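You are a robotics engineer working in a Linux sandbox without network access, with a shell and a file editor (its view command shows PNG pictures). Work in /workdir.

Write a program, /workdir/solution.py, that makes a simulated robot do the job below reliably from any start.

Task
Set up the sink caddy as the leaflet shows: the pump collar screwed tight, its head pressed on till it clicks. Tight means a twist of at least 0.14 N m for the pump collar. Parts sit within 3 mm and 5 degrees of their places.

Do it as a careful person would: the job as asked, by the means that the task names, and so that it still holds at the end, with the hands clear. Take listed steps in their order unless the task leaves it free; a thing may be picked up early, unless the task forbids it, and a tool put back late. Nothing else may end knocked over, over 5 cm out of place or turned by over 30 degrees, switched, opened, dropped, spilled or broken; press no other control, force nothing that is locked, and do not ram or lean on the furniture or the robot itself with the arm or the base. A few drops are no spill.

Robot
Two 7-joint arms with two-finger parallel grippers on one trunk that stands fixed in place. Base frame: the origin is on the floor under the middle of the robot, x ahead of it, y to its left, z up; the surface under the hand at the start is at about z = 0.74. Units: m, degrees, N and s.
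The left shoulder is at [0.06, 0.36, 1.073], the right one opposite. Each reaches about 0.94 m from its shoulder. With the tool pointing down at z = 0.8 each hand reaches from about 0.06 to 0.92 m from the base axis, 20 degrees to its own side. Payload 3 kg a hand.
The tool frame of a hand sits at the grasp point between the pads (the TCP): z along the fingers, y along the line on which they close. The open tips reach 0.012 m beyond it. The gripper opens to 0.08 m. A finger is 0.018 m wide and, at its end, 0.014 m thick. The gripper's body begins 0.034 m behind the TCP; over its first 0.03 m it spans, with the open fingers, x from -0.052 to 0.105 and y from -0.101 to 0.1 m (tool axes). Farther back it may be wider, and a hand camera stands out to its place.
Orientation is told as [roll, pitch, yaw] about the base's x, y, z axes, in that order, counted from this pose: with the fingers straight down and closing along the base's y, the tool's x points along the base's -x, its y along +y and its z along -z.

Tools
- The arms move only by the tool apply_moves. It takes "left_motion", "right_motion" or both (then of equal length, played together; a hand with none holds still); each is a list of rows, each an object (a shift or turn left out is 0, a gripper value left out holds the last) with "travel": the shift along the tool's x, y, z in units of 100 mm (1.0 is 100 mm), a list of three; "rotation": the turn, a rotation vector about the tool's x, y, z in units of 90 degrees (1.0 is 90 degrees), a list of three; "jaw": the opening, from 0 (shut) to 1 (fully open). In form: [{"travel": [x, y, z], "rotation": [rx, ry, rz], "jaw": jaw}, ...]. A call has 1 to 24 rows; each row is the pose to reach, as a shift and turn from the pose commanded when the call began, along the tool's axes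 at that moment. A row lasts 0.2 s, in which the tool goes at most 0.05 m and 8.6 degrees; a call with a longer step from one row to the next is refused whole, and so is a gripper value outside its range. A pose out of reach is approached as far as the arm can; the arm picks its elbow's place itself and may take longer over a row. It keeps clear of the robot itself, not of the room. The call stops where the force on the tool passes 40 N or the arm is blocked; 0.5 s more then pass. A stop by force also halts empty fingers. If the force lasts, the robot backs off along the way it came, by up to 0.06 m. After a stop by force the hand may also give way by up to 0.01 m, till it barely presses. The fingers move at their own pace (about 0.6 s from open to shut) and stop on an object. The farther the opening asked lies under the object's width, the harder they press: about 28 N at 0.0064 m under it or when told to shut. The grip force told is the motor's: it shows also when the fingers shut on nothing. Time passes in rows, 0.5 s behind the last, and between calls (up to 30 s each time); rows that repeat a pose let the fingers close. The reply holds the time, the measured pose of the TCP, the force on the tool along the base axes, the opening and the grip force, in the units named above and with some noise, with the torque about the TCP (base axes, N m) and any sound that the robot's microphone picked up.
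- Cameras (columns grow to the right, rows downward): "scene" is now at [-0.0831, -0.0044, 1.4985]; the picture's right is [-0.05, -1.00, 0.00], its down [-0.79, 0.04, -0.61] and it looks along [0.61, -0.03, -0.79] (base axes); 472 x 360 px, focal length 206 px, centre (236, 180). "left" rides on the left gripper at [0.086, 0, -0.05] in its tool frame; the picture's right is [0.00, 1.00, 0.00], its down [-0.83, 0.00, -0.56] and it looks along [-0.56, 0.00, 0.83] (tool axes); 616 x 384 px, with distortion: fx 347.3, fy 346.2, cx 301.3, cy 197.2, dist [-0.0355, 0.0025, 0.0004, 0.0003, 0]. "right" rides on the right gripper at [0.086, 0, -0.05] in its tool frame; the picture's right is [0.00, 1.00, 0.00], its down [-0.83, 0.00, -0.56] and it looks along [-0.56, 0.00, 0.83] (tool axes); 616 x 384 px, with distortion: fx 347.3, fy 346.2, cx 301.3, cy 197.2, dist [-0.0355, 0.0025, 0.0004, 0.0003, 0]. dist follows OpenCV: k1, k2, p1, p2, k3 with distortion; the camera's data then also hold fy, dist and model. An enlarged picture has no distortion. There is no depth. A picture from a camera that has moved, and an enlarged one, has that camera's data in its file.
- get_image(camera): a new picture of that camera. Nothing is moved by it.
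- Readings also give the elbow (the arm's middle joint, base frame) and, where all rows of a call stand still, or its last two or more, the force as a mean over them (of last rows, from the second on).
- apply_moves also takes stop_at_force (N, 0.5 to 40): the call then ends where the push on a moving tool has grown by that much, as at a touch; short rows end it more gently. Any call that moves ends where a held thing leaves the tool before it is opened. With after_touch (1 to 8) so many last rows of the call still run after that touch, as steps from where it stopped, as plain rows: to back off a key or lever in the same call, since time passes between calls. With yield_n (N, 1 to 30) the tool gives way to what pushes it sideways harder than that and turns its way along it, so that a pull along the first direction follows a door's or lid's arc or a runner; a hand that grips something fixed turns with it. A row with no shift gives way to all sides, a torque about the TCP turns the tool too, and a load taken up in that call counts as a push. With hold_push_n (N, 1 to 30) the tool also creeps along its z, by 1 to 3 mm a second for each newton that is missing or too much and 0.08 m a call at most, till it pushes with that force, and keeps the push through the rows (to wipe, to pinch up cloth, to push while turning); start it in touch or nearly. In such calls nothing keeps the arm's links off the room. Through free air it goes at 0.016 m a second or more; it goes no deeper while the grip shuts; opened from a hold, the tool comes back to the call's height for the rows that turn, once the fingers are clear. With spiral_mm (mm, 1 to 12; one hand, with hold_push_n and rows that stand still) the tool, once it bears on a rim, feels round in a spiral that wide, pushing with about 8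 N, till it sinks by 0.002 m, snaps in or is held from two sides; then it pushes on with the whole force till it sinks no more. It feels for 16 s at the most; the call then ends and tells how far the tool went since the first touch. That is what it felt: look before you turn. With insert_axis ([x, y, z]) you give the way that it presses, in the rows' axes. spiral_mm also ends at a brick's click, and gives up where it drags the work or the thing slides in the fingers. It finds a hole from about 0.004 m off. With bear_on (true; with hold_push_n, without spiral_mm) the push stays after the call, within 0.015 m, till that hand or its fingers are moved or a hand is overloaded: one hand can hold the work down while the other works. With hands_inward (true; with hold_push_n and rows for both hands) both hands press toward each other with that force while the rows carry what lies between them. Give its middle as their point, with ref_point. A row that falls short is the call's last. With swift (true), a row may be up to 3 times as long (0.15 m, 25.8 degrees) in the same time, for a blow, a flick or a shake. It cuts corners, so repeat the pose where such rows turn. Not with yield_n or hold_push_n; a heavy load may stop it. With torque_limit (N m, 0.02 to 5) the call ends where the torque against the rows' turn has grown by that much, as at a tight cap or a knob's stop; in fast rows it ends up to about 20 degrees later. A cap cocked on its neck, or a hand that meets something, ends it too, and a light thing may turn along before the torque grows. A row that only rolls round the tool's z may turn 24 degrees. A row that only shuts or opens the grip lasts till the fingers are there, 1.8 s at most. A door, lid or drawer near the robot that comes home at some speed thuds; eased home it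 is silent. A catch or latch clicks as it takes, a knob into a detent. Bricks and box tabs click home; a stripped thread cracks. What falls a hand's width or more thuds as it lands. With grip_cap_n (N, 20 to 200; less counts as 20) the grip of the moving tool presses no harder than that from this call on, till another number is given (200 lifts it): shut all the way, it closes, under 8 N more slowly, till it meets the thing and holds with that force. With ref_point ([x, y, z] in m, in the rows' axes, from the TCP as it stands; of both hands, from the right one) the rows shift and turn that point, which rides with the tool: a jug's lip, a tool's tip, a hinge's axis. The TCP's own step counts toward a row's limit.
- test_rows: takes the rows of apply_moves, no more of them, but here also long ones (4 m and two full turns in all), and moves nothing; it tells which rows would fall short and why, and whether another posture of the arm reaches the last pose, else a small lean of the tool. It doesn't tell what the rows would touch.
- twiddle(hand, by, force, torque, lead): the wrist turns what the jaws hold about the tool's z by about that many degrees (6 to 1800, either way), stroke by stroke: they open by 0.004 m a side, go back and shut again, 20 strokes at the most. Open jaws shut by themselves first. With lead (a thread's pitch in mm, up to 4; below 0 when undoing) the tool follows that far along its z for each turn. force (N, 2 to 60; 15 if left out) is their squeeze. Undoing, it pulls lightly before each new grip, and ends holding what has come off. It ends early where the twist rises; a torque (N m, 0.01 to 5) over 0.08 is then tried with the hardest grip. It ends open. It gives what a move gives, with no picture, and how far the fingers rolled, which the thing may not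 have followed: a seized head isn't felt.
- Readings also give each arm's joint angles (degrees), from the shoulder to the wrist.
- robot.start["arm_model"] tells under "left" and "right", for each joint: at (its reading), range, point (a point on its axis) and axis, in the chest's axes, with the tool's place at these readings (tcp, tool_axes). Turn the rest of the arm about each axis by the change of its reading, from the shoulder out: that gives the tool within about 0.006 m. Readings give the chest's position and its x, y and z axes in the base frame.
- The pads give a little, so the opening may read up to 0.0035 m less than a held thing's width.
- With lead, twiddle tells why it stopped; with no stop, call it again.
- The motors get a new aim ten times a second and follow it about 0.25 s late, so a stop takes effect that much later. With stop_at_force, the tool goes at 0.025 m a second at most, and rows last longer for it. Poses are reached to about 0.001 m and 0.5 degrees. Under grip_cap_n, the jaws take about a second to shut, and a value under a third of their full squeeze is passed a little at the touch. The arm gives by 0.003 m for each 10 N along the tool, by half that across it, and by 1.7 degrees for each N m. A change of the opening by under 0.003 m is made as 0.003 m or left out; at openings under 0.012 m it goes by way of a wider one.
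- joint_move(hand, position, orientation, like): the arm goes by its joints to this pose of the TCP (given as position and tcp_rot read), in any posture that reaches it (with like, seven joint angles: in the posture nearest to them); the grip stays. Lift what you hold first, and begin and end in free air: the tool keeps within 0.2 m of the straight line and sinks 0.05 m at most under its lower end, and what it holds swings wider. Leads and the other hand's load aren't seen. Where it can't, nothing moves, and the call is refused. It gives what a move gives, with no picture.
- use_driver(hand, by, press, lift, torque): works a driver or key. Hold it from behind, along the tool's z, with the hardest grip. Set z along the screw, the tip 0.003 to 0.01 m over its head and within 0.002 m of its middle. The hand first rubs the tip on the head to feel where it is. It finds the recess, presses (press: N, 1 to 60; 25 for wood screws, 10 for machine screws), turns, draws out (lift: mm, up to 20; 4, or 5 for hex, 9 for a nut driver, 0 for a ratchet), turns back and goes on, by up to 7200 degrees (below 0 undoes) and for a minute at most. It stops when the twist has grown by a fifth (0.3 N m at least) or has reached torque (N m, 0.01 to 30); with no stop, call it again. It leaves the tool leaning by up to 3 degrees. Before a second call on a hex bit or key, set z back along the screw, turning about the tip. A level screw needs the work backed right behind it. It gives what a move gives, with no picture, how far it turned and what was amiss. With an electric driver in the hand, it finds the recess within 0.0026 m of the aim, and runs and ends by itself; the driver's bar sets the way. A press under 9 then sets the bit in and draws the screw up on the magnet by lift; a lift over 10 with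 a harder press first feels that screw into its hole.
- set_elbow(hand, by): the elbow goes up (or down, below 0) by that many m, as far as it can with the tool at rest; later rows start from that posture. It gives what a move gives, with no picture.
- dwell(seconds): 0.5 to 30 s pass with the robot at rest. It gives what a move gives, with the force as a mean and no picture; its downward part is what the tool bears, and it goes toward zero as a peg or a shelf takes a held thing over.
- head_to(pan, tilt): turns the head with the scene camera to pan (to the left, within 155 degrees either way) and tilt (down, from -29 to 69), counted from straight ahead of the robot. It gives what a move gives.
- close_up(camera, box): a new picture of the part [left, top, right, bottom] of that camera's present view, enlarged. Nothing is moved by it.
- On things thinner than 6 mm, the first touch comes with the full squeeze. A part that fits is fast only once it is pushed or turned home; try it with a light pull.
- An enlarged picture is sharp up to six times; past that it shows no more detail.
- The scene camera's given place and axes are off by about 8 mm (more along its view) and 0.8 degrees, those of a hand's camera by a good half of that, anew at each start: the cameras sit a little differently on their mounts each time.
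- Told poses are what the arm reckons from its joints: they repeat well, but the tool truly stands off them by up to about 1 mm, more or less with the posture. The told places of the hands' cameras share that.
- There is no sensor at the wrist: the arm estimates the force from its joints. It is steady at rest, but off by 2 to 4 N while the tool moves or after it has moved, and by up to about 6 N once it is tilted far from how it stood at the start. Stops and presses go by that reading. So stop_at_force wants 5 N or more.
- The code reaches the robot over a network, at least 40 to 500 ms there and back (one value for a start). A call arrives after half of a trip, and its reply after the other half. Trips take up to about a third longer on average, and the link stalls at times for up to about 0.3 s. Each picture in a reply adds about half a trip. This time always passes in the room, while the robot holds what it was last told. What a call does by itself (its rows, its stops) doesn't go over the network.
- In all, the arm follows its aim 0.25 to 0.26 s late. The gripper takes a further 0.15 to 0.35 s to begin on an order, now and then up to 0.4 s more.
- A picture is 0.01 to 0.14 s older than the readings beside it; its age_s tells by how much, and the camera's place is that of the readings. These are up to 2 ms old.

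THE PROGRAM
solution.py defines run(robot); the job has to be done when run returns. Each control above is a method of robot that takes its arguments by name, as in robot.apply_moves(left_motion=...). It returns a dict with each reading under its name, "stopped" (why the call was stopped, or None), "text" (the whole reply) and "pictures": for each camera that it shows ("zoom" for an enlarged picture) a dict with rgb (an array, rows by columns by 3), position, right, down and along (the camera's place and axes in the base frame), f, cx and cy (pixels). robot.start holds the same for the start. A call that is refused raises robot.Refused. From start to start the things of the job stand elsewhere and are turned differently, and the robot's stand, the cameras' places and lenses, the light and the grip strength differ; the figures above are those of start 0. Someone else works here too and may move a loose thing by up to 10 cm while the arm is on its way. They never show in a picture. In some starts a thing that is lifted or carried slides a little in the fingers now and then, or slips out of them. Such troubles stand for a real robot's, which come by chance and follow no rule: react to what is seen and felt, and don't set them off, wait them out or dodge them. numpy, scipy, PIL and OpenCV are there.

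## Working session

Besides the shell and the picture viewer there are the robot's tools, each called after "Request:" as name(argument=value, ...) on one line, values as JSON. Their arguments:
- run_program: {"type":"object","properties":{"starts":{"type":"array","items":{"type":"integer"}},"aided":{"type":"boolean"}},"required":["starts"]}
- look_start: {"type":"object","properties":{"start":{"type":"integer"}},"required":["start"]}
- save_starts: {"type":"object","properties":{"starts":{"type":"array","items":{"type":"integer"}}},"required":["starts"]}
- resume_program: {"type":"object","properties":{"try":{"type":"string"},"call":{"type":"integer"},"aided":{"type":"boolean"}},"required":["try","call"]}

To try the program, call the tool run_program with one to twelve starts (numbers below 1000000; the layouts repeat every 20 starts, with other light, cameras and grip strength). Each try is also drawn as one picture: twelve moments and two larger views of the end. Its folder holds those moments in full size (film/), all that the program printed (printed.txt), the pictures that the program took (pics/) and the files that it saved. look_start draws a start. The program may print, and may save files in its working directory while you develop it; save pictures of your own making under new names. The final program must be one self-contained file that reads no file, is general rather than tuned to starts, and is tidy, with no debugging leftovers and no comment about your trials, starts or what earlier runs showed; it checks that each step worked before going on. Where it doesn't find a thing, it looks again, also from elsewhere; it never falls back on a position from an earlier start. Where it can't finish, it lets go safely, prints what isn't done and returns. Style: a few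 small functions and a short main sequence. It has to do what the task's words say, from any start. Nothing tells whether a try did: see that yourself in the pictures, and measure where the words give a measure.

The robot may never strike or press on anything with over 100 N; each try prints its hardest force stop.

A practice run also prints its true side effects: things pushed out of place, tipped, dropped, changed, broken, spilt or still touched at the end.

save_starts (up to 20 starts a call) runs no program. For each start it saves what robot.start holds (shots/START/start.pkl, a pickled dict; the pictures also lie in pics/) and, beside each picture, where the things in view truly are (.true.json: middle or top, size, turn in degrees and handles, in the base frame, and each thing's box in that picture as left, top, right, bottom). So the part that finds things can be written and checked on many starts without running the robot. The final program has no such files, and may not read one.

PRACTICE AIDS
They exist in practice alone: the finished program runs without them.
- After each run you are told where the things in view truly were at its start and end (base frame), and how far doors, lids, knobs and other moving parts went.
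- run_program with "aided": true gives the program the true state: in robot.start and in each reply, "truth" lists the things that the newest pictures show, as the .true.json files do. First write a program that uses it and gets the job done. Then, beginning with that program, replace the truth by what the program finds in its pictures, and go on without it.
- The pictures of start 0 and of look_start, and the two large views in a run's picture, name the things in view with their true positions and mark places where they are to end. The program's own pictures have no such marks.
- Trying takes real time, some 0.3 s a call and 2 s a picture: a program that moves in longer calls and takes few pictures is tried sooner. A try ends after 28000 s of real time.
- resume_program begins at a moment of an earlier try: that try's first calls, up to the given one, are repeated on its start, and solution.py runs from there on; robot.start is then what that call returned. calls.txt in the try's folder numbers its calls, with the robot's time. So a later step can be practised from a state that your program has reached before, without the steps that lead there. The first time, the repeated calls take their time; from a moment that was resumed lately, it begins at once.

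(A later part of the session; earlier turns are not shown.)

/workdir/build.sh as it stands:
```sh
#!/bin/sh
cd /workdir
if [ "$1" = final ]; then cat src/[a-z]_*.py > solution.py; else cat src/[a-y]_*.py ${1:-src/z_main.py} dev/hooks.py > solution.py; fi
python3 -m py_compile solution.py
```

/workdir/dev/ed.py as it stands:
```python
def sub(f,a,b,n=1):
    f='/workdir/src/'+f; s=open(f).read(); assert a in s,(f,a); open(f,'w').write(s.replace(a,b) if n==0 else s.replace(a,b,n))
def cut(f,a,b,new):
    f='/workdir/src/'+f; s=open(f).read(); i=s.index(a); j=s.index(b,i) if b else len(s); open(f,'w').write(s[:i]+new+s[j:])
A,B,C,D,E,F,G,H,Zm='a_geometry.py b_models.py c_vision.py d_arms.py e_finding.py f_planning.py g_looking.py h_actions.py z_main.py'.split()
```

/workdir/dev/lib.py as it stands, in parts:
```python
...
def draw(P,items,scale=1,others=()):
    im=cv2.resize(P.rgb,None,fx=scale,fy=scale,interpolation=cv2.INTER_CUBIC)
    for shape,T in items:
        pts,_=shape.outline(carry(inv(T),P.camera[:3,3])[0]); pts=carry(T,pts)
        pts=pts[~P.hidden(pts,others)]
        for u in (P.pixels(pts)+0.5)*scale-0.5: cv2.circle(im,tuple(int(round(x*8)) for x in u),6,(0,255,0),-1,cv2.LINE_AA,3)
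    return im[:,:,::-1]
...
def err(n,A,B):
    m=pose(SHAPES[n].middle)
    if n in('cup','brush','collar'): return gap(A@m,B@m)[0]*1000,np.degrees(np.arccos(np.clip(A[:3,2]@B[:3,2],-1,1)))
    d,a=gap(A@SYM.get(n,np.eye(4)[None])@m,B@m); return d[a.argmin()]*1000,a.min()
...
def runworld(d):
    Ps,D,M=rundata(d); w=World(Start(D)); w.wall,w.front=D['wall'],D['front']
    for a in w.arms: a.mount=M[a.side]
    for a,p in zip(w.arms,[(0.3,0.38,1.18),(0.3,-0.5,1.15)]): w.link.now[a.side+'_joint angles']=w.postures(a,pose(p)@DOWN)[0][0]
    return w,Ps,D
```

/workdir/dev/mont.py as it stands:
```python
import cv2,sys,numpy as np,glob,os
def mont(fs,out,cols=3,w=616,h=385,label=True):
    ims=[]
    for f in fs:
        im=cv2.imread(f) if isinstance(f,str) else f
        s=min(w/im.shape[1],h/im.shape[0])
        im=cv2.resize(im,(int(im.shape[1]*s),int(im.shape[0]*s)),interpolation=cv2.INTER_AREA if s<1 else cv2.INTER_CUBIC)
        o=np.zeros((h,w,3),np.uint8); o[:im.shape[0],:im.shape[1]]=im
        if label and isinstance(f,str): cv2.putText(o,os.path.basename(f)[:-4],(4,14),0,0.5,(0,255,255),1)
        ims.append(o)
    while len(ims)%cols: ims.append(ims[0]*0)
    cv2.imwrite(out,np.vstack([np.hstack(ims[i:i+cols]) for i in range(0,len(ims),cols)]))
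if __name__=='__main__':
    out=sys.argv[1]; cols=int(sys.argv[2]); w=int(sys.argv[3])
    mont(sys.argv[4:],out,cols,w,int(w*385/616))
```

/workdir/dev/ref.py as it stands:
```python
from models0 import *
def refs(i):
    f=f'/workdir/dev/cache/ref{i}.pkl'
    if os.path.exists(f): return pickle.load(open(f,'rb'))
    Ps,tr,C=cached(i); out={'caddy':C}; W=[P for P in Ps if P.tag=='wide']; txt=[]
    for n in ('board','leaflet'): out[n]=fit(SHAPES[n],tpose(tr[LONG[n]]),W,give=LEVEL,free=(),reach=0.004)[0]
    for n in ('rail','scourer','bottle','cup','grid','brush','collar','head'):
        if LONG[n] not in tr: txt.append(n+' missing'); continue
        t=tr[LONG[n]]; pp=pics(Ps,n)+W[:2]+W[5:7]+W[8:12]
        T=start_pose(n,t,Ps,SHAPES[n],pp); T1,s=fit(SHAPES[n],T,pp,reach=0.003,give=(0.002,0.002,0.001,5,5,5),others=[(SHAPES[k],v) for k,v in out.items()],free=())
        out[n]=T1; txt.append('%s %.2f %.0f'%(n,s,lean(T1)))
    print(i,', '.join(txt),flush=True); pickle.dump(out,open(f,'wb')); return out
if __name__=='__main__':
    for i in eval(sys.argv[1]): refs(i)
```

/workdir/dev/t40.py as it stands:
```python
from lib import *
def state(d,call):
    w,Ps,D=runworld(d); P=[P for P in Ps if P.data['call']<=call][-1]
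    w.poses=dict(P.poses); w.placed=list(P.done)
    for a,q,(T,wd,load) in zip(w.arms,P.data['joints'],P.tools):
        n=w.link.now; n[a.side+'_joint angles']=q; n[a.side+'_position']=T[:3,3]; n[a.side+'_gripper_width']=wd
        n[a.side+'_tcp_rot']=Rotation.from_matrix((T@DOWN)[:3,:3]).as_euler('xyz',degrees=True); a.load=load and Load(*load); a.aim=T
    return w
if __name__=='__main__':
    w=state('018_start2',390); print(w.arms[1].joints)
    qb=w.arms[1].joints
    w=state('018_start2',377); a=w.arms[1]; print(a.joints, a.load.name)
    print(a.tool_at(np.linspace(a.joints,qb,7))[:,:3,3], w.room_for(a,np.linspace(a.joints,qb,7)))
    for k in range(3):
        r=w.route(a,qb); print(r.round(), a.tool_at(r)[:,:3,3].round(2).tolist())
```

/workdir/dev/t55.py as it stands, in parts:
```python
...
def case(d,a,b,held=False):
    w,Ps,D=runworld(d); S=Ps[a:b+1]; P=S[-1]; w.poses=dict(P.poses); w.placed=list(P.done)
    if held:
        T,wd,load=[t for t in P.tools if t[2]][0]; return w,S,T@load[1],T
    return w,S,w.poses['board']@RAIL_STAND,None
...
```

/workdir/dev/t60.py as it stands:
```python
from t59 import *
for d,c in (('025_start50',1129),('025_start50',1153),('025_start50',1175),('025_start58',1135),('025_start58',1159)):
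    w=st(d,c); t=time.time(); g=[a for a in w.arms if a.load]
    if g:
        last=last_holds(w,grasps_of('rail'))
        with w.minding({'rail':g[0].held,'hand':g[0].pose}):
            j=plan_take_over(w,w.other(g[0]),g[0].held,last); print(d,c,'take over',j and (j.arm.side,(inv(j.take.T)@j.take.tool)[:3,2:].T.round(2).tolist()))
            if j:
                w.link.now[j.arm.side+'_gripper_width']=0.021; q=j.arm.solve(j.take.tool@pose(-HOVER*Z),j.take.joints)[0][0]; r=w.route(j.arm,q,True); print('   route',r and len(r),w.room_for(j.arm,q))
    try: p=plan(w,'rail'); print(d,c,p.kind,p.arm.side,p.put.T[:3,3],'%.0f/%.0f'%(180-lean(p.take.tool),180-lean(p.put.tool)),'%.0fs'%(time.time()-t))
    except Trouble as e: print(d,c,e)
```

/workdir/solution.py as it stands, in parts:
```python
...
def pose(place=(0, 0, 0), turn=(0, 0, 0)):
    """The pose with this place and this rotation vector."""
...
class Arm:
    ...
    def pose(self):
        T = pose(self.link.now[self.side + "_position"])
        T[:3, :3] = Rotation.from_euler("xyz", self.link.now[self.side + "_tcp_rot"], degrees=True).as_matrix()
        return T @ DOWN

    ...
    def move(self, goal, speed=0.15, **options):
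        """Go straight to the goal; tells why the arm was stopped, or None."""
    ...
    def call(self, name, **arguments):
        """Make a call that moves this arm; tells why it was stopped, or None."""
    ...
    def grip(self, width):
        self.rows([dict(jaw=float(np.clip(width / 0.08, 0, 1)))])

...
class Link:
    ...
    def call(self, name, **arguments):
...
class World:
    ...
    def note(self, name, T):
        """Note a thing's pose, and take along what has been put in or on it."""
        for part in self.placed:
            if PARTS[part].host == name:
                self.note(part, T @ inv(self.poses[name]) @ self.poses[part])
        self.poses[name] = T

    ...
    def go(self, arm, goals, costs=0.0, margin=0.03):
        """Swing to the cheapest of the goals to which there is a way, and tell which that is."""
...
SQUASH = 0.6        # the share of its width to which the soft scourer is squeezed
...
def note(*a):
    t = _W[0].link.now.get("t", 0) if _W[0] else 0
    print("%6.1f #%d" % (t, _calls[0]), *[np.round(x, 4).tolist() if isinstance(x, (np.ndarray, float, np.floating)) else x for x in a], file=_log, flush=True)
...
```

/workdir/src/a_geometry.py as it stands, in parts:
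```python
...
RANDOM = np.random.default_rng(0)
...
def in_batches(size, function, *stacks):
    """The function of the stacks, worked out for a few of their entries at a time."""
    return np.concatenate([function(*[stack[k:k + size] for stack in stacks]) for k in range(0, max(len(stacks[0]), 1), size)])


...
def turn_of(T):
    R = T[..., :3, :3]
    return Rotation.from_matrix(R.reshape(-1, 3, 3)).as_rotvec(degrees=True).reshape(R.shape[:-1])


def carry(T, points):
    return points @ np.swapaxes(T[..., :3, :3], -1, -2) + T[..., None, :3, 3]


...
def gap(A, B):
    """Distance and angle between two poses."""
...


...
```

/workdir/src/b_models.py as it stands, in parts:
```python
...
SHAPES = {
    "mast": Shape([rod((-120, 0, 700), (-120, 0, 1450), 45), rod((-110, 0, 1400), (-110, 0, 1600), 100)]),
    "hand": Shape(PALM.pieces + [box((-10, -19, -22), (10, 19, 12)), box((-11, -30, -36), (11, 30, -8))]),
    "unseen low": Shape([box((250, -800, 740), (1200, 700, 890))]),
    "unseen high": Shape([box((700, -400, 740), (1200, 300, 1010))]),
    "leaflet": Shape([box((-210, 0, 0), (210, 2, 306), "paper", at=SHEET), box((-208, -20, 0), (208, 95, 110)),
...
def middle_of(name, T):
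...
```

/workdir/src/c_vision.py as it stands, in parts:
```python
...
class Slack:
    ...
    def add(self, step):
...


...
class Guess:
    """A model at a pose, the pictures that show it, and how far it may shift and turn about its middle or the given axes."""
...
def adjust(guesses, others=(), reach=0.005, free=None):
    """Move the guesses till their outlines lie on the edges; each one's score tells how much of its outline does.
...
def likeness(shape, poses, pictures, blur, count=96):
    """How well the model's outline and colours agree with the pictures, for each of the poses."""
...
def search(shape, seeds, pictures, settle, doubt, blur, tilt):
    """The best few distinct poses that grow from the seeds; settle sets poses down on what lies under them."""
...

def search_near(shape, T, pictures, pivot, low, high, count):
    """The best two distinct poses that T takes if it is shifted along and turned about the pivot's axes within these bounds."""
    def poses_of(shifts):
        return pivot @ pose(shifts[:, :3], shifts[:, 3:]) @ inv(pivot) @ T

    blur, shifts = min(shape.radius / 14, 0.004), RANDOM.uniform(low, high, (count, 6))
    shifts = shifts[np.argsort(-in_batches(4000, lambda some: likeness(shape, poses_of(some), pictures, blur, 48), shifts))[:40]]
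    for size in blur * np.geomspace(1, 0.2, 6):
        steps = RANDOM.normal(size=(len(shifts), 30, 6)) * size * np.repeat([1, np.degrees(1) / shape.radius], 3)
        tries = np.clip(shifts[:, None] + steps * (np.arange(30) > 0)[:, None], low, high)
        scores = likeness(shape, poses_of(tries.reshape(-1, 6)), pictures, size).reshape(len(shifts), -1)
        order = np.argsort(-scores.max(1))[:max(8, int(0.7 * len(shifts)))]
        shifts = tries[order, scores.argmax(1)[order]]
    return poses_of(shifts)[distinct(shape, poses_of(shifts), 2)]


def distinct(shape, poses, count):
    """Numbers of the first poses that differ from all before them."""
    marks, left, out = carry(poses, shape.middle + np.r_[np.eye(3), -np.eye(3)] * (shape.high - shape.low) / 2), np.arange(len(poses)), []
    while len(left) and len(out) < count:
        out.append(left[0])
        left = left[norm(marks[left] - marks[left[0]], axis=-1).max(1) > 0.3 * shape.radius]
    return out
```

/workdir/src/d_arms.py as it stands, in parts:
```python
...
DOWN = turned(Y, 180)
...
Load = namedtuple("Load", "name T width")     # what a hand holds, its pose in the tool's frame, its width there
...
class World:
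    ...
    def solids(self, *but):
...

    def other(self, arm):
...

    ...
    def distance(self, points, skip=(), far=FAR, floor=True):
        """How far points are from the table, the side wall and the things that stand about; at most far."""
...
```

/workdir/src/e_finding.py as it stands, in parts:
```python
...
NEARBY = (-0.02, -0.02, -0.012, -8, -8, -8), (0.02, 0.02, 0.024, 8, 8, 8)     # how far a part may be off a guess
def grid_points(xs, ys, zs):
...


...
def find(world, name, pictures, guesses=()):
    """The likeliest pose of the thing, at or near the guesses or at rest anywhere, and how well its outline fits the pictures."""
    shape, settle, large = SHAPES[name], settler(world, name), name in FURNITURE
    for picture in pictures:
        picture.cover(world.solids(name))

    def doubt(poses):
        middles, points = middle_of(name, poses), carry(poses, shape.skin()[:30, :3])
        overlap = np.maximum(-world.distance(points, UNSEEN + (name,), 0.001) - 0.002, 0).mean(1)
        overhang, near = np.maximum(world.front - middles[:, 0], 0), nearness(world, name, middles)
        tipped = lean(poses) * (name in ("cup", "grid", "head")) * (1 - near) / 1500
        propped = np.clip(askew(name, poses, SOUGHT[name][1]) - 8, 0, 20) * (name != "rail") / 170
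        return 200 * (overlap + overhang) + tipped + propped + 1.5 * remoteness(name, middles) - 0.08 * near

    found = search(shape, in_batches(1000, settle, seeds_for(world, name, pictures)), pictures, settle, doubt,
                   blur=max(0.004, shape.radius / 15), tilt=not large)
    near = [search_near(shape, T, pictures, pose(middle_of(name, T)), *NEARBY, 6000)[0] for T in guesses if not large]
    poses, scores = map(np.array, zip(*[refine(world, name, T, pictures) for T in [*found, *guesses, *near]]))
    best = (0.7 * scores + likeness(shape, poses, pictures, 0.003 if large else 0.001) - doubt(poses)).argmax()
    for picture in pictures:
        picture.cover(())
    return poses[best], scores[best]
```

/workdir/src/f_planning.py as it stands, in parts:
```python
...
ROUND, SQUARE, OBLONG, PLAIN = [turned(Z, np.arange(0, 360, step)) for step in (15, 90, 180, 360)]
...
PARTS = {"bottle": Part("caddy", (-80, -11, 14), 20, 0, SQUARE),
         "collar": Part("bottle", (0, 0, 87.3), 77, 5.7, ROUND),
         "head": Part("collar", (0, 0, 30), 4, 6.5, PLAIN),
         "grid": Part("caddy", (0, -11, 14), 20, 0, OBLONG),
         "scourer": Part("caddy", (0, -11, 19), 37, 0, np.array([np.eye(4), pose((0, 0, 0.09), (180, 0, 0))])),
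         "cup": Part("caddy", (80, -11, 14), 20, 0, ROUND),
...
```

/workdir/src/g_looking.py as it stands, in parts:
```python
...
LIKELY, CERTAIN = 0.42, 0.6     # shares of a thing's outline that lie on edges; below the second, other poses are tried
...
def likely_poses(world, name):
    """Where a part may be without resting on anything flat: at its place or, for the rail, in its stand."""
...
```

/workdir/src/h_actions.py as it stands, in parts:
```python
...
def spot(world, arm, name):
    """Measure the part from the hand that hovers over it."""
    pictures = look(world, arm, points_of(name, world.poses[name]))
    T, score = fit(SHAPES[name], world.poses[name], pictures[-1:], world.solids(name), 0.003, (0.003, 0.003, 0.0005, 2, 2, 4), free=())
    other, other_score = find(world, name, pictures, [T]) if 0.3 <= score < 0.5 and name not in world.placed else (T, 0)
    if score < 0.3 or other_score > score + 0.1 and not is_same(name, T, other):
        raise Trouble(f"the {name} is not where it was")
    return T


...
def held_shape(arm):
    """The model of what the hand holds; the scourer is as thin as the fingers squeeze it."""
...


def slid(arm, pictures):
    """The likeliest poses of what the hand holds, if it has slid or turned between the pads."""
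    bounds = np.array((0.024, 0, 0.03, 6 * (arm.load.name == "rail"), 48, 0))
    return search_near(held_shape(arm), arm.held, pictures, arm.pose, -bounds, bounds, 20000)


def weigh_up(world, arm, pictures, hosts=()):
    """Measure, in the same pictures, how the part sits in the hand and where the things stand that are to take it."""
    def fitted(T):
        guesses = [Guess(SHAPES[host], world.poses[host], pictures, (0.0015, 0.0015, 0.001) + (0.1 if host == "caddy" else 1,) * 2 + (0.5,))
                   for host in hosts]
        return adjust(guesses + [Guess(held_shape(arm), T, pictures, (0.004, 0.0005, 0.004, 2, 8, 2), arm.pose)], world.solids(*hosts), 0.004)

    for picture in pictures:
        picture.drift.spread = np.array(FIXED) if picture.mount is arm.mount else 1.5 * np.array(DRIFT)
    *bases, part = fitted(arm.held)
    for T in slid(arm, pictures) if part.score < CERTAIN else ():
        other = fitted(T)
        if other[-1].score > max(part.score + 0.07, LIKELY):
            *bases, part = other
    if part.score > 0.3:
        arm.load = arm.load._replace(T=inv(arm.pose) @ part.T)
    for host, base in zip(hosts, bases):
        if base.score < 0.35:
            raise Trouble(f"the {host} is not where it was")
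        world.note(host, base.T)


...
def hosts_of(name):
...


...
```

```bash
cd /workdir; cat > dev/drops.py <<'E'


# ---- dev: forced drops
_G = [None]; _todo = {}
def _drop(world, arm, how):
    g = _G[0]; note("DROP", arm.load.name, how)
    if how == "askew":
        arm.move(pose(g.uniform(-0.008, 0.008, 3) * (X + Y)) @ arm.aim @ pose(turn=g.uniform(-7, 7, 3)), stop_at_force=10)
    if how == "midway":
        with suppress(NoWay):
            world.go(arm, pose(np.outer(g.uniform(0.25, 0.6, 6), (world.poses["caddy"][:3, 3] - arm.pose[:3, 3]) * (X + Y)) + 0.02 * Z) @ arm.pose, margin=0.01)
    w = arm.load.width
    world.link.call("apply_moves", **{arm.side + "_motion": [dict(jaw=min(1.0, (w + 0.006) / 0.08))]})
    world.link.call("dwell", seconds=1)
    arm.grip(w * SQUASH * (arm.load.name == "scourer"))
_take = take
def take(world, job):
    _take(world, job)
    q = _todo.get(job.name)
    if q and q[0] != "over" and "hand" not in world.poses:
        how = q.pop(0)
        if how != "no": _drop(world, job.arm, how)
_line_up = line_up
def line_up(world, arm, height, views):
    q = _todo.get(arm.load.name)
    if q and q[0] == "over": _drop(world, arm, q.pop(0))
    return _line_up(world, arm, height, views)
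_run2 = run
def run(robot):
    g = _G[0] = np.random.default_rng(int(abs(robot.start["left_position"][0] * 1e4) + abs(robot.start["right_position"][1] * 1e6)) + SALT)
    _todo.update(schedule(g)); note("SCHEDULE", _todo)
    _run2(robot)
E
cat > dev/drop_rail.py <<'E'
SALT = 1
def schedule(g): return {"rail": [str(g.choice(["lift", "askew", "askew", "midway", "over"]))]}
def unfinished(world): return ["rail"] * ("rail" not in world.fastened)
def review(world): pass
E
./build.sh; cat dev/drops.py dev/drop_rail.py >> solution.py; python3 -m py_compile solution.py; cd dev; export OPENBLAS_NUM_THREADS=1; cat t35.py | head -40; python3 t60.py
```

```text
from ref import *
def srun(i): return os.path.basename(glob.glob(f'/workdir/runs/01[456]_start{i+20}')[0])
def sworld(i):
    w,Ps,D=runworld(srun(i)); Ps=Ps[:15]; R=refs(i); w.poses['caddy']=Ps[9].poses['caddy']; return w,Ps,R
if __name__=='__main__':
  for i in range(20):
    w,Ps,R=sworld(i); b=R['board'][:3,3]
    print(i,'front %.0f wall %.0f'%(1000*(w.front-b[0]),1000*(w.wall-b[1])),'caddy %.1f %.1f'%err('caddy',w.poses['caddy'],R['caddy']),open('/workdir/runs/%s/log.txt'%srun(i)).read().split()[-1],end=' | ')
025_start50 1129 hand over left [0.55 0.05 0.86] 13/75 30sTraceback (most recent call last):
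  File "/workdir/dev/t60.py", line 7, in <module>
    j=plan_take_over(w,w.other(g[0]),g[0].held,last); print(d,c,'take over',j and (j.arm.side,(inv(j.take.T)@j.take.tool)[:3,2:].T.round(2).tolist()))
                                                                                   ^^^^^
AttributeError: 'tuple' object has no attribute 'arm'
```

```bash
cd /workdir/dev; cat > p22.py <<'E'
from ed import *
sub(H,'find(world, name, pictures, [T]) if 0.3','find(world, name, pictures) if 0.3')
E
python3 p22.py; export OPENBLAS_NUM_THREADS=1; cat > t62.py <<'E'
from t55 import *
for d,a,b in ((58,264,273),(50,306,315),(55,213,222),(53,9,14)):
    w,S,T,_=case('025_start%d'%d,a,b); D=pickle.load(open('/workdir/runs/025_start%d/data.pkl'%d,'rb'))
    if d==53: P=runworld('025_start53')[1]; w.poses=dict([p for p in P if 'rail' in p.poses][0].poses)
    w.poses.pop('rail',None); t=time.time()
    U,s=find(w,'rail',S,likely_poses(w,'rail')); dd=inv(T@pose(SHAPES['rail'].middle))@U@pose(SHAPES['rail'].middle)
    print(d,'%.2f'%s,np.round(1000*dd[:3,3],1),np.round(turn_of(dd),1),'%.0fs'%(time.time()-t))
E
cat > t63.py <<'E'
from t40 import *
import re
for d in sys.argv[1:]:
    w,Ps,D=runworld(d); L=open('/workdir/runs/%s/log.txt'%d).read().splitlines(); seen=set()
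    for i,l in enumerate(L):
        m=re.search(r'fit (\w+) (\d+)-(\d+) ([\d.]+)',l)
        if not m or float(m.group(4))>=0.6: continue
        S=Ps[int(m.group(2)):int(m.group(3))+1]; P=S[-1]; held=[t for t in P.tools if t[2] and t[2][0]==m.group(1)]
        if not held or m.group(2) in seen: continue
        seen.add(m.group(2)); w.poses=dict(P.poses)
        for a,q,(T,wd,load) in zip(w.arms,P.data['joints'],P.tools):
            n=w.link.now; n[a.side+'_position']=T[:3,3]; n[a.side+'_gripper_width']=wd; n[a.side+'_tcp_rot']=Rotation.from_matrix((T@DOWN)[:3,:3]).as_euler('xyz',degrees=True); a.load=load and Load(*load)
        a=[a for a in w.arms if a.load][0]; T0=a.load.T
        try: weigh_up(w,a,S,hosts_of(a.load.name) if len(S)>2 else ())
        except Trouble as e: print(e)
        nxt=[t[2][1] for Q in Ps[int(m.group(3))+1:][:1] for t in Q.tools if t[2]]; mid=pose(SHAPES[a.load.name].middle)
        print(d[9:],m.group(1),m.group(2),len(S),m.group(4),'moved %.1f %.1f'%tuple(np.array(gap(T0@mid,a.load.T@mid))*(1000,1)),'vs old %.1f %.1f'%tuple(np.array(gap(nxt[0]@mid,a.load.T@mid))*(1000,1)) if nxt else '',end=' | ',flush=True)
    print()
E
python3 t62.py > o1.txt 2>&1; python3 t63.py 025_start58 025_start59 025_start53 >> o1.txt 2>&1 & python3 t63.py 025_start50 025_start41 025_start54 025_start48 > o2.txt 2>&1; wait; cat o1.txt o2.txt
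```

```text
58 0.50 [-7.4  4.  17.3] [ 0.  -0.   0.3] 17s
50 0.54 [ 0.8 -3.2 -0.3] [3.7 0.2 0.1] 18s
55 0.54 [ 0.5 -3.1 -0. ] [3.6 0.1 0.1] 17s
Traceback (most recent call last):
  File "/workdir/dev/t62.py", line 3, in <module>
    w,S,T,_=case('025_start%d'%d,a,b); D=pickle.load(open('/workdir/runs/025_start%d/data.pkl'%d,'rb'))
            ~~~~^^^^^^^^^^^^^^^^^^^^^
  File "/workdir/dev/t55.py", line 6, in case
    return w,S,w.poses['board']@RAIL_STAND,None
               ~~~~~~~^^^^^^^^^
KeyError: 'board'
58 head 103 4 0.46 moved 6.9 15.5 vs old 0.3 0.3 | 58 brush 242 2 0.55 moved 1.9 1.0 vs old 0.6 0.7 | 58 brush 244 3 0.57 moved 0.8 0.9 vs old 0.3 1.2 | 58 brush 247 6 0.56 moved 0.4 0.9 vs old 0.1 0.3 | 58 brush 253 4 0.53 moved 0.4 0.3  | 58 rail 304 1 0.44 moved 2.2 1.8 vs old 1.8 1.2 | 58 rail 305 5 0.49 moved 1.0 0.5 vs old 0.3 0.1 | 58 rail 310 8 0.39 moved 23.0 5.3  | 58 rail 381 1 0.44 moved 38.3 3.7 vs old 38.0 4.0 | 58 rail 382 4 0.52 moved 1.4 0.5 vs old 1.7 0.1 | 58 rail 391 1 0.59 moved 1.8 1.2 vs old 1.9 0.3 | 58 rail 396 1 0.55 moved 1.2 2.8  | 
59 head 98 4 0.54 moved 2.2 0.7 vs old 20.8 13.3 | 59 head 108 4 0.24 moved 0.0 0.0 vs old 19.3 18.5 | 59 head 112 6 0.57 moved 2.4 1.4 vs old 1.0 2.2 | 59 cup 196 3 0.58 moved 1.1 0.3 vs old 0.1 0.3 | 59 brush 219 2 0.57 moved 0.7 1.7  | 59 brush 233 2 0.57 moved 0.8 2.7  | 59 brush 259 2 0.59 moved 0.6 0.3 vs old 0.0 0.1 | 59 brush 261 2 0.56 moved 0.2 0.3  | 59 rail 296 1 0.59 moved 0.8 0.8 vs old 1.0 0.3 | 
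53 head 94 4 0.53 moved 2.3 4.0 vs old 1.8 4.6 | 53 head 98 6 0.57 moved 1.8 3.9 vs old 0.4 0.7 | 53 brush 240 3 0.59 moved 0.7 0.6 vs old 0.1 0.2 | 53 brush 249 4 0.41 moved 0.5 0.3  | 
50 head 181 3 0.57 moved 0.2 3.0 vs old 0.0 0.1 | 50 head 184 6 0.57 moved 1.5 8.2 vs old 0.3 1.6 | 50 scourer 243 3 0.55 moved 15.9 1.4 vs old 0.7 3.5 | 50 brush 285 2 0.33 moved 0.5 0.4 vs old 0.1 0.0 | 50 brush 287 3 0.58 moved 0.6 0.1 vs old 0.0 0.1 | 50 brush 290 5 0.58 moved 0.4 0.3 vs old 0.2 0.1 | 50 rail 339 1 0.49 moved 5.1 4.5  | 50 rail 364 5 0.30 moved 11.1 10.7 vs old 0.3 0.1 | 
41 collar 79 3 0.59 moved 0.7 1.1 vs old 0.1 0.1 | 
54 bottle 49 3 0.54 moved 1.5 1.3 vs old 0.2 0.2 | 54 collar 67 1 0.57 moved 0.7 0.2 vs old 0.2 0.1 | 54 collar 68 3 0.56 moved 2.1 1.1 vs old 0.1 0.1 | 54 collar 71 5 0.57 moved 0.7 0.4 vs old 0.1 0.1 | 54 collar 76 3 0.51 moved 1.2 1.5  | 54 head 100 6 0.55 moved 1.2 2.2 vs old 0.2 0.5 | 54 head 106 4 0.56 moved 0.7 3.2  | 54 scourer 160 3 0.59 moved 0.9 1.0 vs old 0.3 0.6 | 54 cup 183 3 0.55 moved 0.3 0.4 vs old 0.1 0.1 | 54 cup 192 4 0.59 moved 1.2 1.5  | 54 brush 206 3 0.57 moved 0.8 0.3 vs old 0.1 0.1 | 54 brush 209 6 0.54 moved 0.1 0.3 vs old 0.0 0.1 | 54 brush 215 4 0.52 moved 0.2 0.1  | 54 rail 226 1 0.50 moved 0.8 0.4 vs old 0.4 0.2 | 54 rail 227 5 0.58 moved 1.0 0.8 vs old 1.1 0.5 | 54 rail 240 3 0.59 moved 0.3 0.1  | 
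48 collar 87 3 0.54 moved 0.8 0.3 vs old 0.1 0.1 | 48 collar 90 5 0.57 moved 0.2 0.8 vs old 0.1 0.0 | 48 brush 256 4 0.54 moved 0.5 0.8  | 48 rail 267 1 0.57 moved 0.8 1.1 vs old 0.9 0.7 | 48 rail 268 5 0.59 moved 1.0 0.6 vs old 0.3 0.5 | 
```

```bash
cd /workdir/dev; export OPENBLAS_NUM_THREADS=1; cat > t64.py <<'E'
from t40 import *
def setup(d,a,b):
    w,Ps,D=runworld(d); S=Ps[a:b+1]; P=S[-1]; w.poses=dict(P.poses)
    for a,q,(T,wd,load) in zip(w.arms,P.data['joints'],P.tools):
        n=w.link.now; n[a.side+'_position']=T[:3,3]; n[a.side+'_gripper_width']=wd; n[a.side+'_tcp_rot']=Rotation.from_matrix((T@DOWN)[:3,:3]).as_euler('xyz',degrees=True); a.load=load and Load(*load)
    return w,S,[a for a in w.arms if a.load][0],[t[2][1] for t in Ps[b+1].tools if t[2]]
if __name__=='__main__':
  k=0
  for d,a,b in (('025_start59',98,101),('025_start59',108,111),('025_start58',381,381),('025_start50',364,368)):
    w,S,arm,old=setup(d,a,b); sh=held_shape(arm); c=[arm.held,arm.pose@old[0]]+[T for r in range(2) for T in slid(arm,S)]
    for T in c:
        g=adjust([Guess(sh,T,S,(0.004, 0.0005, 0.004, 2, 8, 2),arm.pose)],w.solids(),0.004,free=())[0]; dd=inv(arm.pose)@T@inv(arm.load.T)
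        print(d,a,'like %.2f %.2f score %.2f'%(likeness(sh,T[None],S,0.002)[0],likeness(sh,T[None],S,0.0006)[0],g.score),np.round(1000*dd[:3,3],1),np.round(turn_of(dd),1))
    for T in c[1:3]: cv2.imwrite('/tmp/i%02d.jpg'%k,draw(S[-1],[(sh,T)],1,w.solids())); k+=1
E
rm -f /tmp/i??.jpg; python3 t64.py; python3 mont.py ../m.png 4 400 /tmp/i??.jpg
```

```text
025_start59 98 like 0.36 0.47 score 0.54 [-0. -0.  0.] [0. 0. 0.]
025_start59 98 like 0.29 0.41 score 0.50 [ 16.3  -0.4 -12.3] [ -0.7 -12.6  -0.7]
025_start59 98 like 0.39 0.54 score 0.34 [  8.5  -0.  -12.2] [ -0.  -11.4   0. ]
025_start59 98 like 0.38 0.48 score 0.30 [ 5.8 -0.  -5.5] [-0.  14.3  0. ]
025_start59 98 like 0.42 0.55 score 0.35 [ 10.4  -0.  -11.1] [ -0.  -11.2   0. ]
025_start59 98 like 0.39 0.48 score 0.35 [ 5.5 -0.  -5.2] [-0.  14.5  0. ]
025_start59 108 like 0.18 0.19 score 0.36 [-0. -0.  0.] [0. 0. 0.]
025_start59 108 like 0.35 0.44 score 0.46 [-8.4  0.  13.5] [ 0.  18.5 -0.1]
025_start59 108 like 0.37 0.52 score 0.44 [-7.  -0.  13.3] [-0.  23.1  0. ]
025_start59 108 like 0.37 0.51 score 0.37 [-6.5  0.  13.4] [-0.  23.3  0. ]
025_start58 381 like 0.30 0.24 score 0.48 [0. 0. 0.] [-0.  0. -0.]
025_start58 381 like 0.29 0.25 score 0.51 [-1.1  0.1 -0.4] [ 0.4  0.7 -0.5]
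025_start58 381 like 0.40 0.34 score 0.79 [-6.6  0.  29.6] [  1.3 -13.9   0. ]
025_start58 381 like 0.35 0.13 score 0.37 [ -8.6  -0.  -19.5] [-6.  -1.6 -0. ]
025_start58 381 like 0.35 0.13 score 0.36 [ -9.1  -0.  -19.1] [-6.  -2.1  0. ]
025_start50 364 like 0.63 0.52 score 0.30 [-0. -0.  0.] [ 0. -0.  0.]
025_start50 364 like 0.81 0.73 score 0.58 [  6.2  -0.2 -10.8] [ -0.4 -10.7   0.2]
025_start50 364 like 0.82 0.74 score 0.59 [  6.9  -0.  -10.7] [-0.1 -9.4  0. ]
025_start50 364 like 0.82 0.74 score 0.59 [  6.9  -0.  -10.6] [-0.2 -9.3  0. ]
```

View /workdir/m.png

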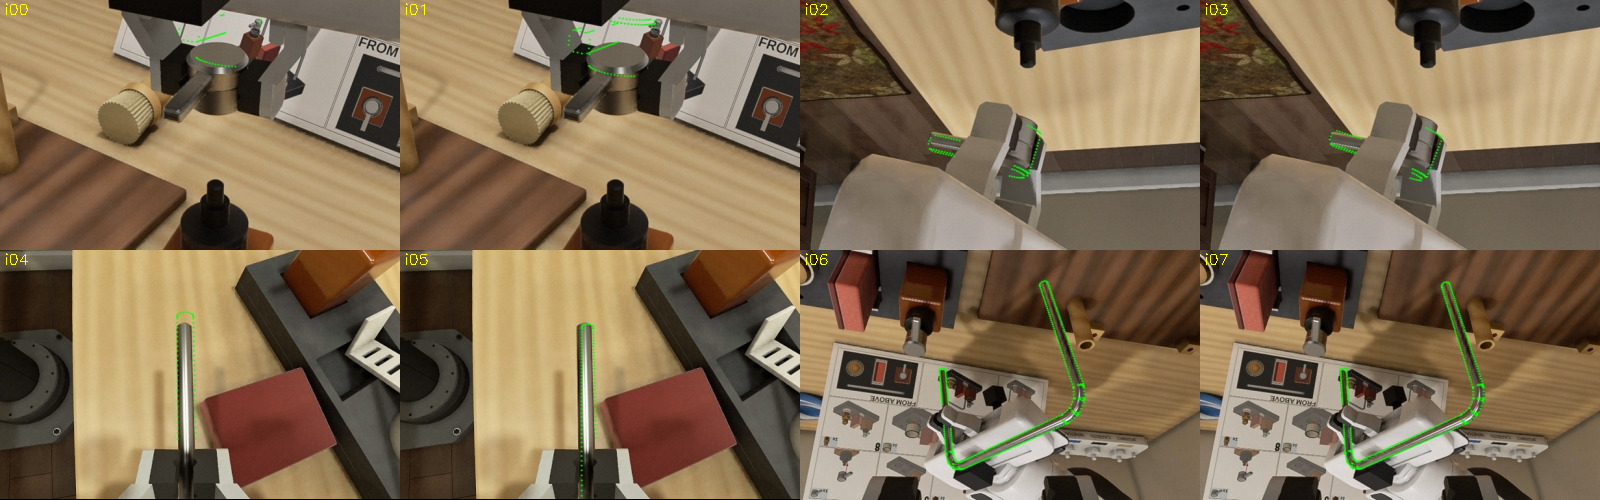

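```bash
cd /workdir/dev; export OPENBLAS_NUM_THREADS=1; cat > t65.py <<'E'
from t40 import *
import re
PADS=grid_points((-0.008,0.009,0.004),(0,1,1),np.arange(-0.008,0.0125,0.004)).reshape(-1,3)
k=0
for d in sys.argv[2:]:
    w,Ps,D=runworld(d); L=open('/workdir/runs/%s/log.txt'%d).read().splitlines(); seen=set()
    for i,l in enumerate(L):
        m=re.search(r'fit (\w+) (\d+)-(\d+) ([\d.]+)',l)
        if not m or float(m.group(4))>=0.6: continue
        S=Ps[int(m.group(2)):int(m.group(3))+1]; P=S[-1]; held=[t for t in P.tools if t[2] and t[2][0]==m.group(1)]
        if not held or m.group(2) in seen: continue
        seen.add(m.group(2)); w.poses=dict(P.poses)
        for a,q,(T,wd,load) in zip(w.arms,P.data['joints'],P.tools):
            n=w.link.now; n[a.side+'_position']=T[:3,3]; n[a.side+'_gripper_width']=wd; n[a.side+'_tcp_rot']=Rotation.from_matrix((T@DOWN)[:3,:3]).as_euler('xyz',degrees=True); a.load=load and Load(*load)
        arm=[a for a in w.arms if a.load][0]; sh=held_shape(arm); out=[]; mid=pose(sh.middle)
        for T in [arm.held,*slid(arm,S)]:
            g=adjust([Guess(sh,T,S,(0.004, 0.0005, 0.004, 2, 8, 2),arm.pose)],w.solids(),0.004,free=[p.drift for p in S if p.mount is not arm.mount])[0]
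            out.append((g.score,likeness(sh,g.T[None],S,0.001)[0],g.T))
        s0,l0,T0=out[0]; far=[o for o in out[1:] if gap(o[2]@mid,T0@mid)[0]>0.002 or gap(o[2],T0)[1]>4]
        if far:
            s,l,T=max(far,key=lambda o:0.7*o[0]+o[1]); gain=0.7*(s-s0)+l-l0
            if gain>0.03:
                print(sys.argv[1],k,d[4:],m.group(1),m.group(2),len(S),'s %.2f>%.2f l %.2f>%.2f gain %.2f'%(s0,s,l0,l,gain),'%.1f %.1f'%tuple(np.array(gap(T0@mid,T@mid))*(1000,1)),'pad %.1f'%(1000*sh.distance(carry(inv(T)@arm.pose,PADS+Y*arm.width/2)).min()),flush=True)
                im=draw(S[-1],[(sh,T)],1,w.solids()); im2=draw(S[-1],[(sh,T0)],1,w.solids()); im=im.copy(); im[(im2[...,1]>240)&(im2[...,0]<60)]=(0,0,255); cv2.imwrite('/tmp/i%s%02d.jpg'%(sys.argv[1],k),im); k+=1
E
rm -f /tmp/i*.jpg; python3 t65.py a 025_start{50,53,54,55,56,57} > o1.txt 2>&1 & python3 t65.py b 025_start{58,59,41,47,48,49} > o2.txt 2>&1; wait; cat o1.txt o2.txt; python3 mont.py ../m.png 4 400 /tmp/i[ab]*.jpg
```

```text
a 0 start50 head 181 3 s 0.57>0.56 l 0.42>0.47 gain 0.04 1.1 8.0 pad -1.9
a 1 start50 scourer 243 3 s 0.59>0.83 l 0.57>0.80 gain 0.39 15.8 1.5 pad -0.0
a 2 start50 rail 339 1 s 0.52>0.58 l 0.30>0.58 gain 0.32 53.9 34.2 pad 14.0
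a 3 start50 rail 364 5 s 0.30>0.60 l 0.61>0.68 gain 0.28 9.6 9.8 pad -0.4
a 4 start53 brush 249 4 s 0.56>0.42 l 0.32>0.48 gain 0.05 3.9 29.1 pad 0.5
a 5 start54 rail 226 1 s 0.50>0.51 l 0.39>0.45 gain 0.08 52.3 20.8 pad 15.6
a 6 start54 rail 240 3 s 0.57>0.36 l 0.49>0.70 gain 0.06 27.2 12.4 pad 9.3
b 0 start58 head 103 4 s 0.50>0.66 l 0.45>0.70 gain 0.37 4.6 9.8 pad -0.5
b 1 start58 brush 253 4 s 0.61>0.41 l 0.45>0.63 gain 0.05 9.5 45.9 pad -2.2
b 2 start58 rail 304 1 s 0.43>0.43 l 0.22>0.51 gain 0.28 61.3 36.8 pad 0.7
b 3 start58 rail 305 5 s 0.50>0.39 l 0.53>0.69 gain 0.08 13.0 12.2 pad -1.1
b 4 start58 rail 310 8 s 0.46>0.39 l 0.64>0.73 gain 0.04 21.5 3.4 pad -1.0
b 5 start58 rail 391 1 s 0.60>0.64 l 0.28>0.33 gain 0.08 39.8 10.0 pad 28.1
b 6 start58 rail 396 1 s 0.58>0.63 l 0.37>0.39 gain 0.05 36.6 11.4 pad 26.2
b 7 start59 head 108 4 s 0.36>0.34 l 0.27>0.42 gain 0.14 15.2 26.3 pad 0.4
b 8 start59 brush 219 2 s 0.57>0.57 l 0.21>0.33 gain 0.12 15.2 34.4 pad -0.7
b 9 start59 brush 233 2 s 0.56>0.53 l 0.22>0.36 gain 0.11 15.9 35.1 pad 0.3
b 10 start47 rail 243 1 s 0.53>0.42 l 0.32>0.48 gain 0.08 46.3 15.1 pad 16.6
b 11 start48 rail 267 1 s 0.54>0.57 l 0.34>0.45 gain 0.13 17.9 37.4 pad -0.9
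b 12 start49 rail 250 1 s 0.61>0.52 l 0.41>0.52 gain 0.05 37.7 5.4 pad 16.6
```

View /workdir/m.png

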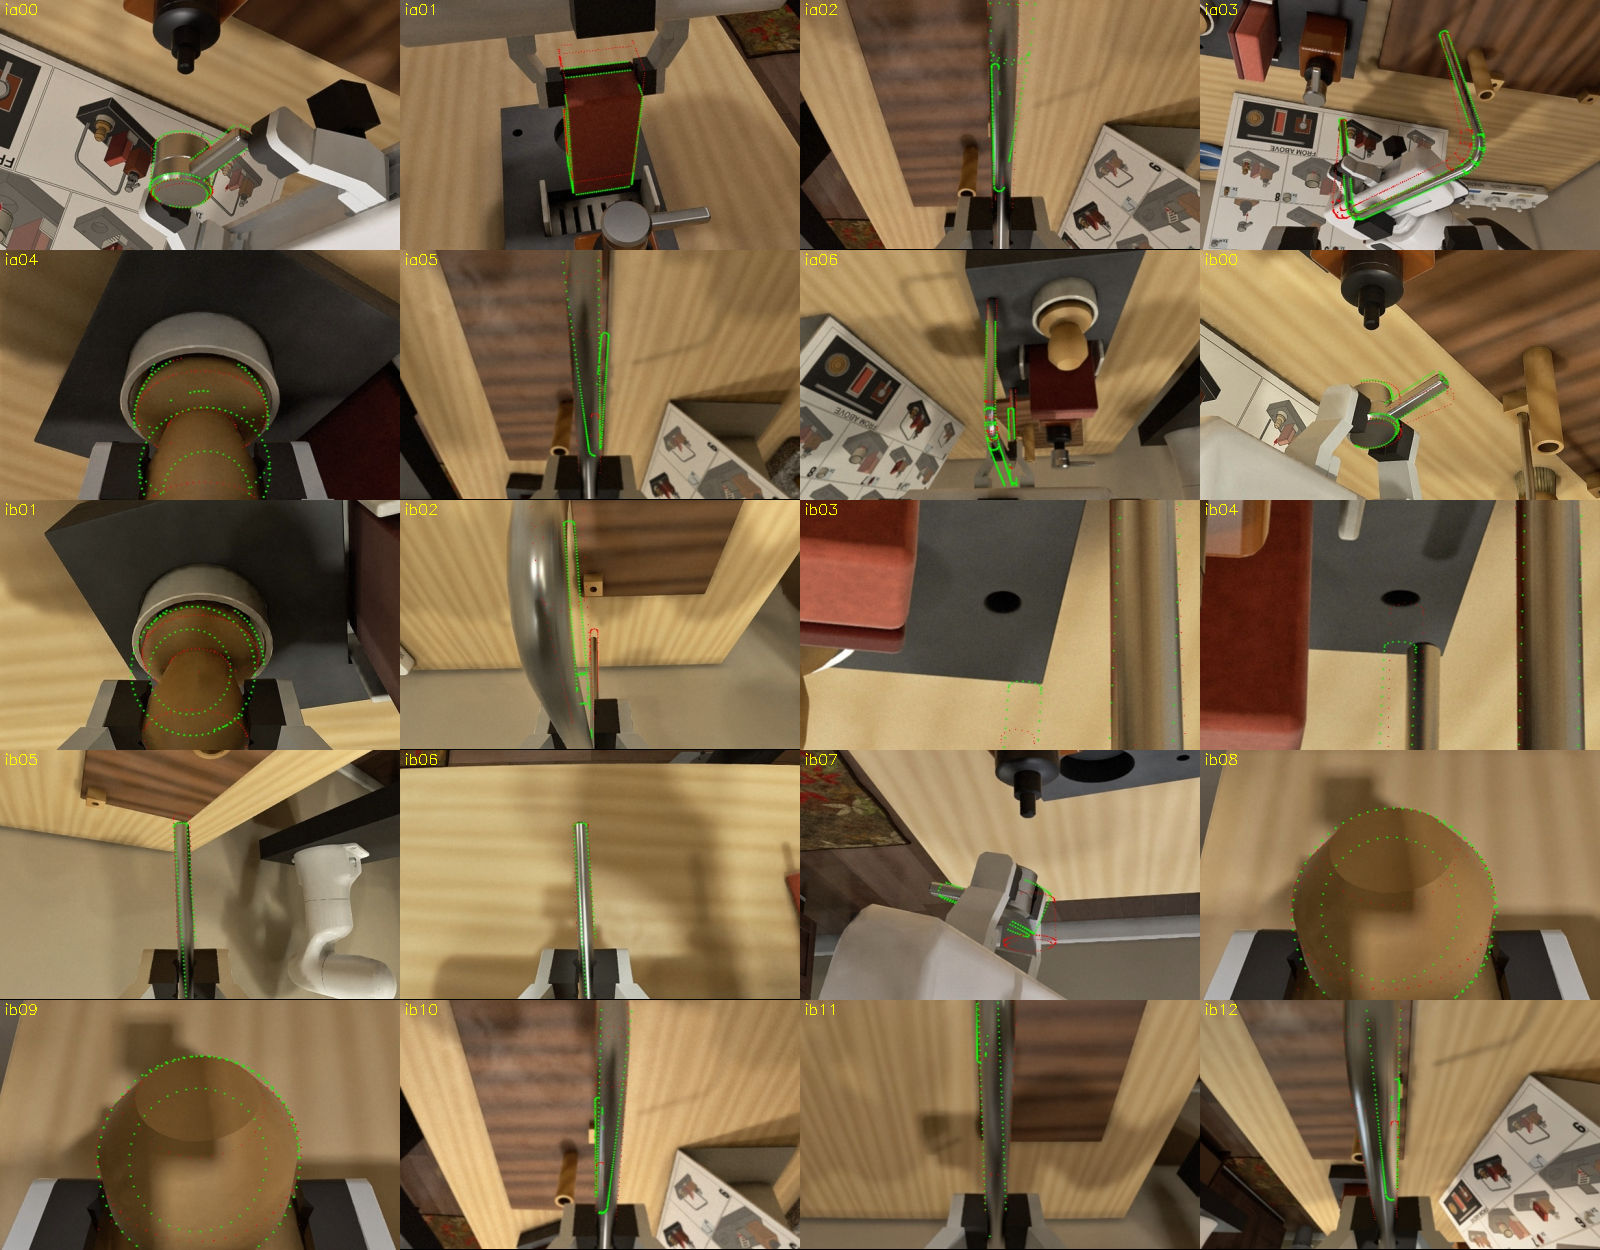

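```bash
cd /workdir/dev; export OPENBLAS_NUM_THREADS=1; cat > p23.py <<'E'
from ed import *
cut(C,'def search_near','def distinct','''def search_near(shape, T, pictures, doubt, pivot, bounds, count):
    """The best two distinct poses that T takes if it is shifted along and turned about the pivot's axes within the bounds."""
    def poses_of(shifts):
        return pivot @ pose(shifts[:, :3], shifts[:, 3:]) @ inv(pivot) @ T

    def merits(shifts, blur, samples):
        return in_batches(4000, lambda some: likeness(shape, some, pictures, blur, samples) - doubt(some), poses_of(shifts))

    blur, shifts = min(shape.radius / 14, 0.004), RANDOM.uniform(*bounds, (count, 6))
    shifts = shifts[np.argsort(-merits(shifts, blur, 48))[:40]]
    for size in blur * np.geomspace(1, 0.2, 6):
        steps = RANDOM.normal(size=(len(shifts), 30, 6)) * size * np.repeat([1, np.degrees(1) / shape.radius], 3)
        tries = np.clip(shifts[:, None] + steps * (np.arange(30) > 0)[:, None], *bounds)
        scores = merits(tries.reshape(-1, 6), size, 96).reshape(len(shifts), -1)
        order = np.argsort(-scores.max(1))[:max(8, int(0.7 * len(shifts)))]
        shifts = tries[order, scores.argmax(1)[order]]
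    return poses_of(shifts)[distinct(shape, poses_of(shifts), 2)]


''')
sub(E,'search_near(shape, T, pictures, pose(middle_of(name, T)), *NEARBY, 6000)','search_near(shape, T, pictures, doubt, pose(middle_of(name, T)), NEARBY, 6000)')
cut(H,'''    bounds = np.array((0.024''','def weigh_up','''    def off_the_pads(poses):
        return 100 * np.maximum(shape.distance(carry(inv(poses) @ arm.pose, pad)).min(1) - 0.001, 0)

    shape, bounds = held_shape(arm), np.array((0.024, 0, 0.03, 6 * (arm.load.name == "rail"), 48, 0))
    pad = grid_points((-0.008, 0.009, 0.004), (-0.008, 0.013, 0.004), [arm.width / 2]).reshape(-1, 3)[:, [0, 2, 1]]
    return search_near(shape, arm.held, pictures, off_the_pads, arm.pose, (-bounds, bounds), 20000)


''')
cut(H,'''    *bases, part = fitted(arm.held)''','''    if part.score > 0.3''','''    *bases, part = fitted(arm.held)
    edge_on = arm.load.name == "rail" and all(picture.mount is arm.mount for picture in pictures)
    for T in slid(arm, pictures) if part.score < 0.75 and not edge_on else ():
        *other_bases, other = fitted(T)
        before, after = likeness(part.shape, np.array([part.T, other.T]), pictures, 0.001)
        if other.score > max(part.score + 0.07, LIKELY) and after > before + 0.03:
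            bases, part = other_bases, other
''')
E
python3 p23.py; cat > t66.py <<'E'
from t40 import *
import re
for d in sys.argv[1:]:
    w,Ps,D=runworld(d); L=open('/workdir/runs/%s/log.txt'%d).read().splitlines(); seen=set(); n0=0; t=time.time()
    for i,l in enumerate(L):
        m=re.search(r'fit (\w+) (\d+)-(\d+) ([\d.]+)',l)
        if not m: continue
        S=Ps[int(m.group(2)):int(m.group(3))+1]; P=S[-1]; held=[t for t in P.tools if t[2] and t[2][0]==m.group(1)]
        if not held or m.group(2) in seen: continue
        seen.add(m.group(2)); w.poses=dict(P.poses)
        for a,q,(T,wd,load) in zip(w.arms,P.data['joints'],P.tools):
            n=w.link.now; n[a.side+'_position']=T[:3,3]; n[a.side+'_gripper_width']=wd; n[a.side+'_tcp_rot']=Rotation.from_matrix((T@DOWN)[:3,:3]).as_euler('xyz',degrees=True); a.load=load and Load(*load)
        a=[a for a in w.arms if a.load][0]; T0=a.load.T; n0+=1
        try: weigh_up(w,a,S,hosts_of(a.load.name) if len(S)>2 else ())
        except Trouble as e: print(e)
        nxt=[t[2][1] for Q in Ps[int(m.group(3))+1:][:1] for t in Q.tools if t[2]]; mid=pose(SHAPES[a.load.name].middle); rd=PARTS[a.load.name].turns is ROUND
        mv=err(a.load.name,T0,a.load.T); vs=err(a.load.name,nxt[0],a.load.T) if nxt else (0,0)
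        if mv[0]>3.5 or mv[1]>9 or vs[0]>1.5 or vs[1]>4: print(d[9:],m.group(1),m.group(2),len(S),m.group(4),'moved %.1f %.1f'%mv,'vs old %.1f %.1f'%vs,end=' | ',flush=True)
    print('n',n0,'%.0fs'%(time.time()-t))
E
timeout 570 python3 t66.py 025_start{50,53,54,55} > o1.txt 2>&1 & timeout 570 python3 t66.py 025_start{58,59,41,48} > o2.txt 2>&1; wait; cat o1.txt o2.txt
```

```text
<sys>:0: UserWarning: Gimbal lock detected. Setting third angle to zero since it is not possible to uniquely determine all angles.
50 scourer 243 3 0.60 moved 15.9 1.4 vs old 0.8 3.5 | 50 rail 339 1 0.49 moved 5.1 4.5 vs old 0.0 0.0 | 50 rail 364 5 0.30 moved 1.7 1.0 vs old 9.9 9.8 | n 43 106s
53 head 94 4 0.53 moved 2.3 4.0 vs old 1.8 4.6 | n 38 106s
n 34 134s
n 36 100s
58 head 103 4 0.46 moved 7.1 16.6 vs old 0.3 1.3 | 58 brush 232 2 0.66 moved 1.8 1.3 vs old 2.2 1.6 | 58 rail 304 1 0.44 moved 2.2 1.8 vs old 1.8 1.2 | 58 rail 382 4 0.52 moved 1.4 0.5 vs old 1.7 0.1 | 58 rail 391 1 0.59 moved 1.8 1.2 vs old 1.9 0.3 | n 44 137s
59 head 98 4 0.54 moved 2.2 0.7 vs old 20.8 13.3 | 59 head 108 4 0.24 moved 19.2 18.5 vs old 0.1 0.1 | n 44 118s
n 38 126s
n 38 125s
```

```bash
cd /workdir/dev; export OPENBLAS_NUM_THREADS=1; cat > t67.py <<'E'
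from t64 import *
for rep in range(3):
    w,S,arm,old=setup('025_start50',364,368); sh=held_shape(arm)
    for T in [arm.held,*slid(arm,S)]:
        g=adjust([Guess(sh,T,S,(0.004, 0.0005, 0.004, 2, 8, 2),arm.pose)],w.solids(),0.004,free=())[0]; dd=inv(arm.pose)@g.T@inv(arm.load.T)
        print('like %.2f %.2f score %.2f'%(*likeness(sh,np.array([T,g.T]),S,0.001),g.score),np.round(1000*dd[:3,3],1),np.round(turn_of(dd),1),end=' | ')
    T0=arm.load.T; weigh_up(w,arm,S); print(err('rail',T0,arm.load.T))
print(inv(T0), [(P.cam,P.zoom) for P in S])
E
python3 t67.py
```

```text
like 0.56 0.57 score 0.30 [ 0.4  0.1 -2.1] [-0.  -0.9  0.1] | like 0.72 0.72 score 0.59 [  6.3   0.2 -11. ] [ -0.4 -10.7   0.3] | (np.float64(11.134759434588881), np.float64(10.730714487073842))
like 0.56 0.57 score 0.30 [ 0.4  0.1 -2.1] [-0.  -0.9  0.1] | like 0.72 0.72 score 0.58 [  6.6   0.1 -11.8] [-0.4 -9.7  0.1] | (np.float64(11.107158239835263), np.float64(10.723877348215002))
like 0.56 0.57 score 0.30 [ 0.4  0.1 -2.1] [-0.  -0.9  0.1] | like 0.72 0.72 score 0.58 [  6.3   0.1 -10.9] [ -0.4 -10.7   0.3] | (np.float64(11.196669386108674), np.float64(10.745285020079578))
[[-0.004   1.     -0.0003  0.0895]
 [ 0.2545  0.0008 -0.9671  0.0088]
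 [-0.9671 -0.004  -0.2545  0.0725]
 [ 0.      0.      0.      1.    ]] [('left', False), ('right', False), ('right', True), ('right', False), ('right', True)]
```

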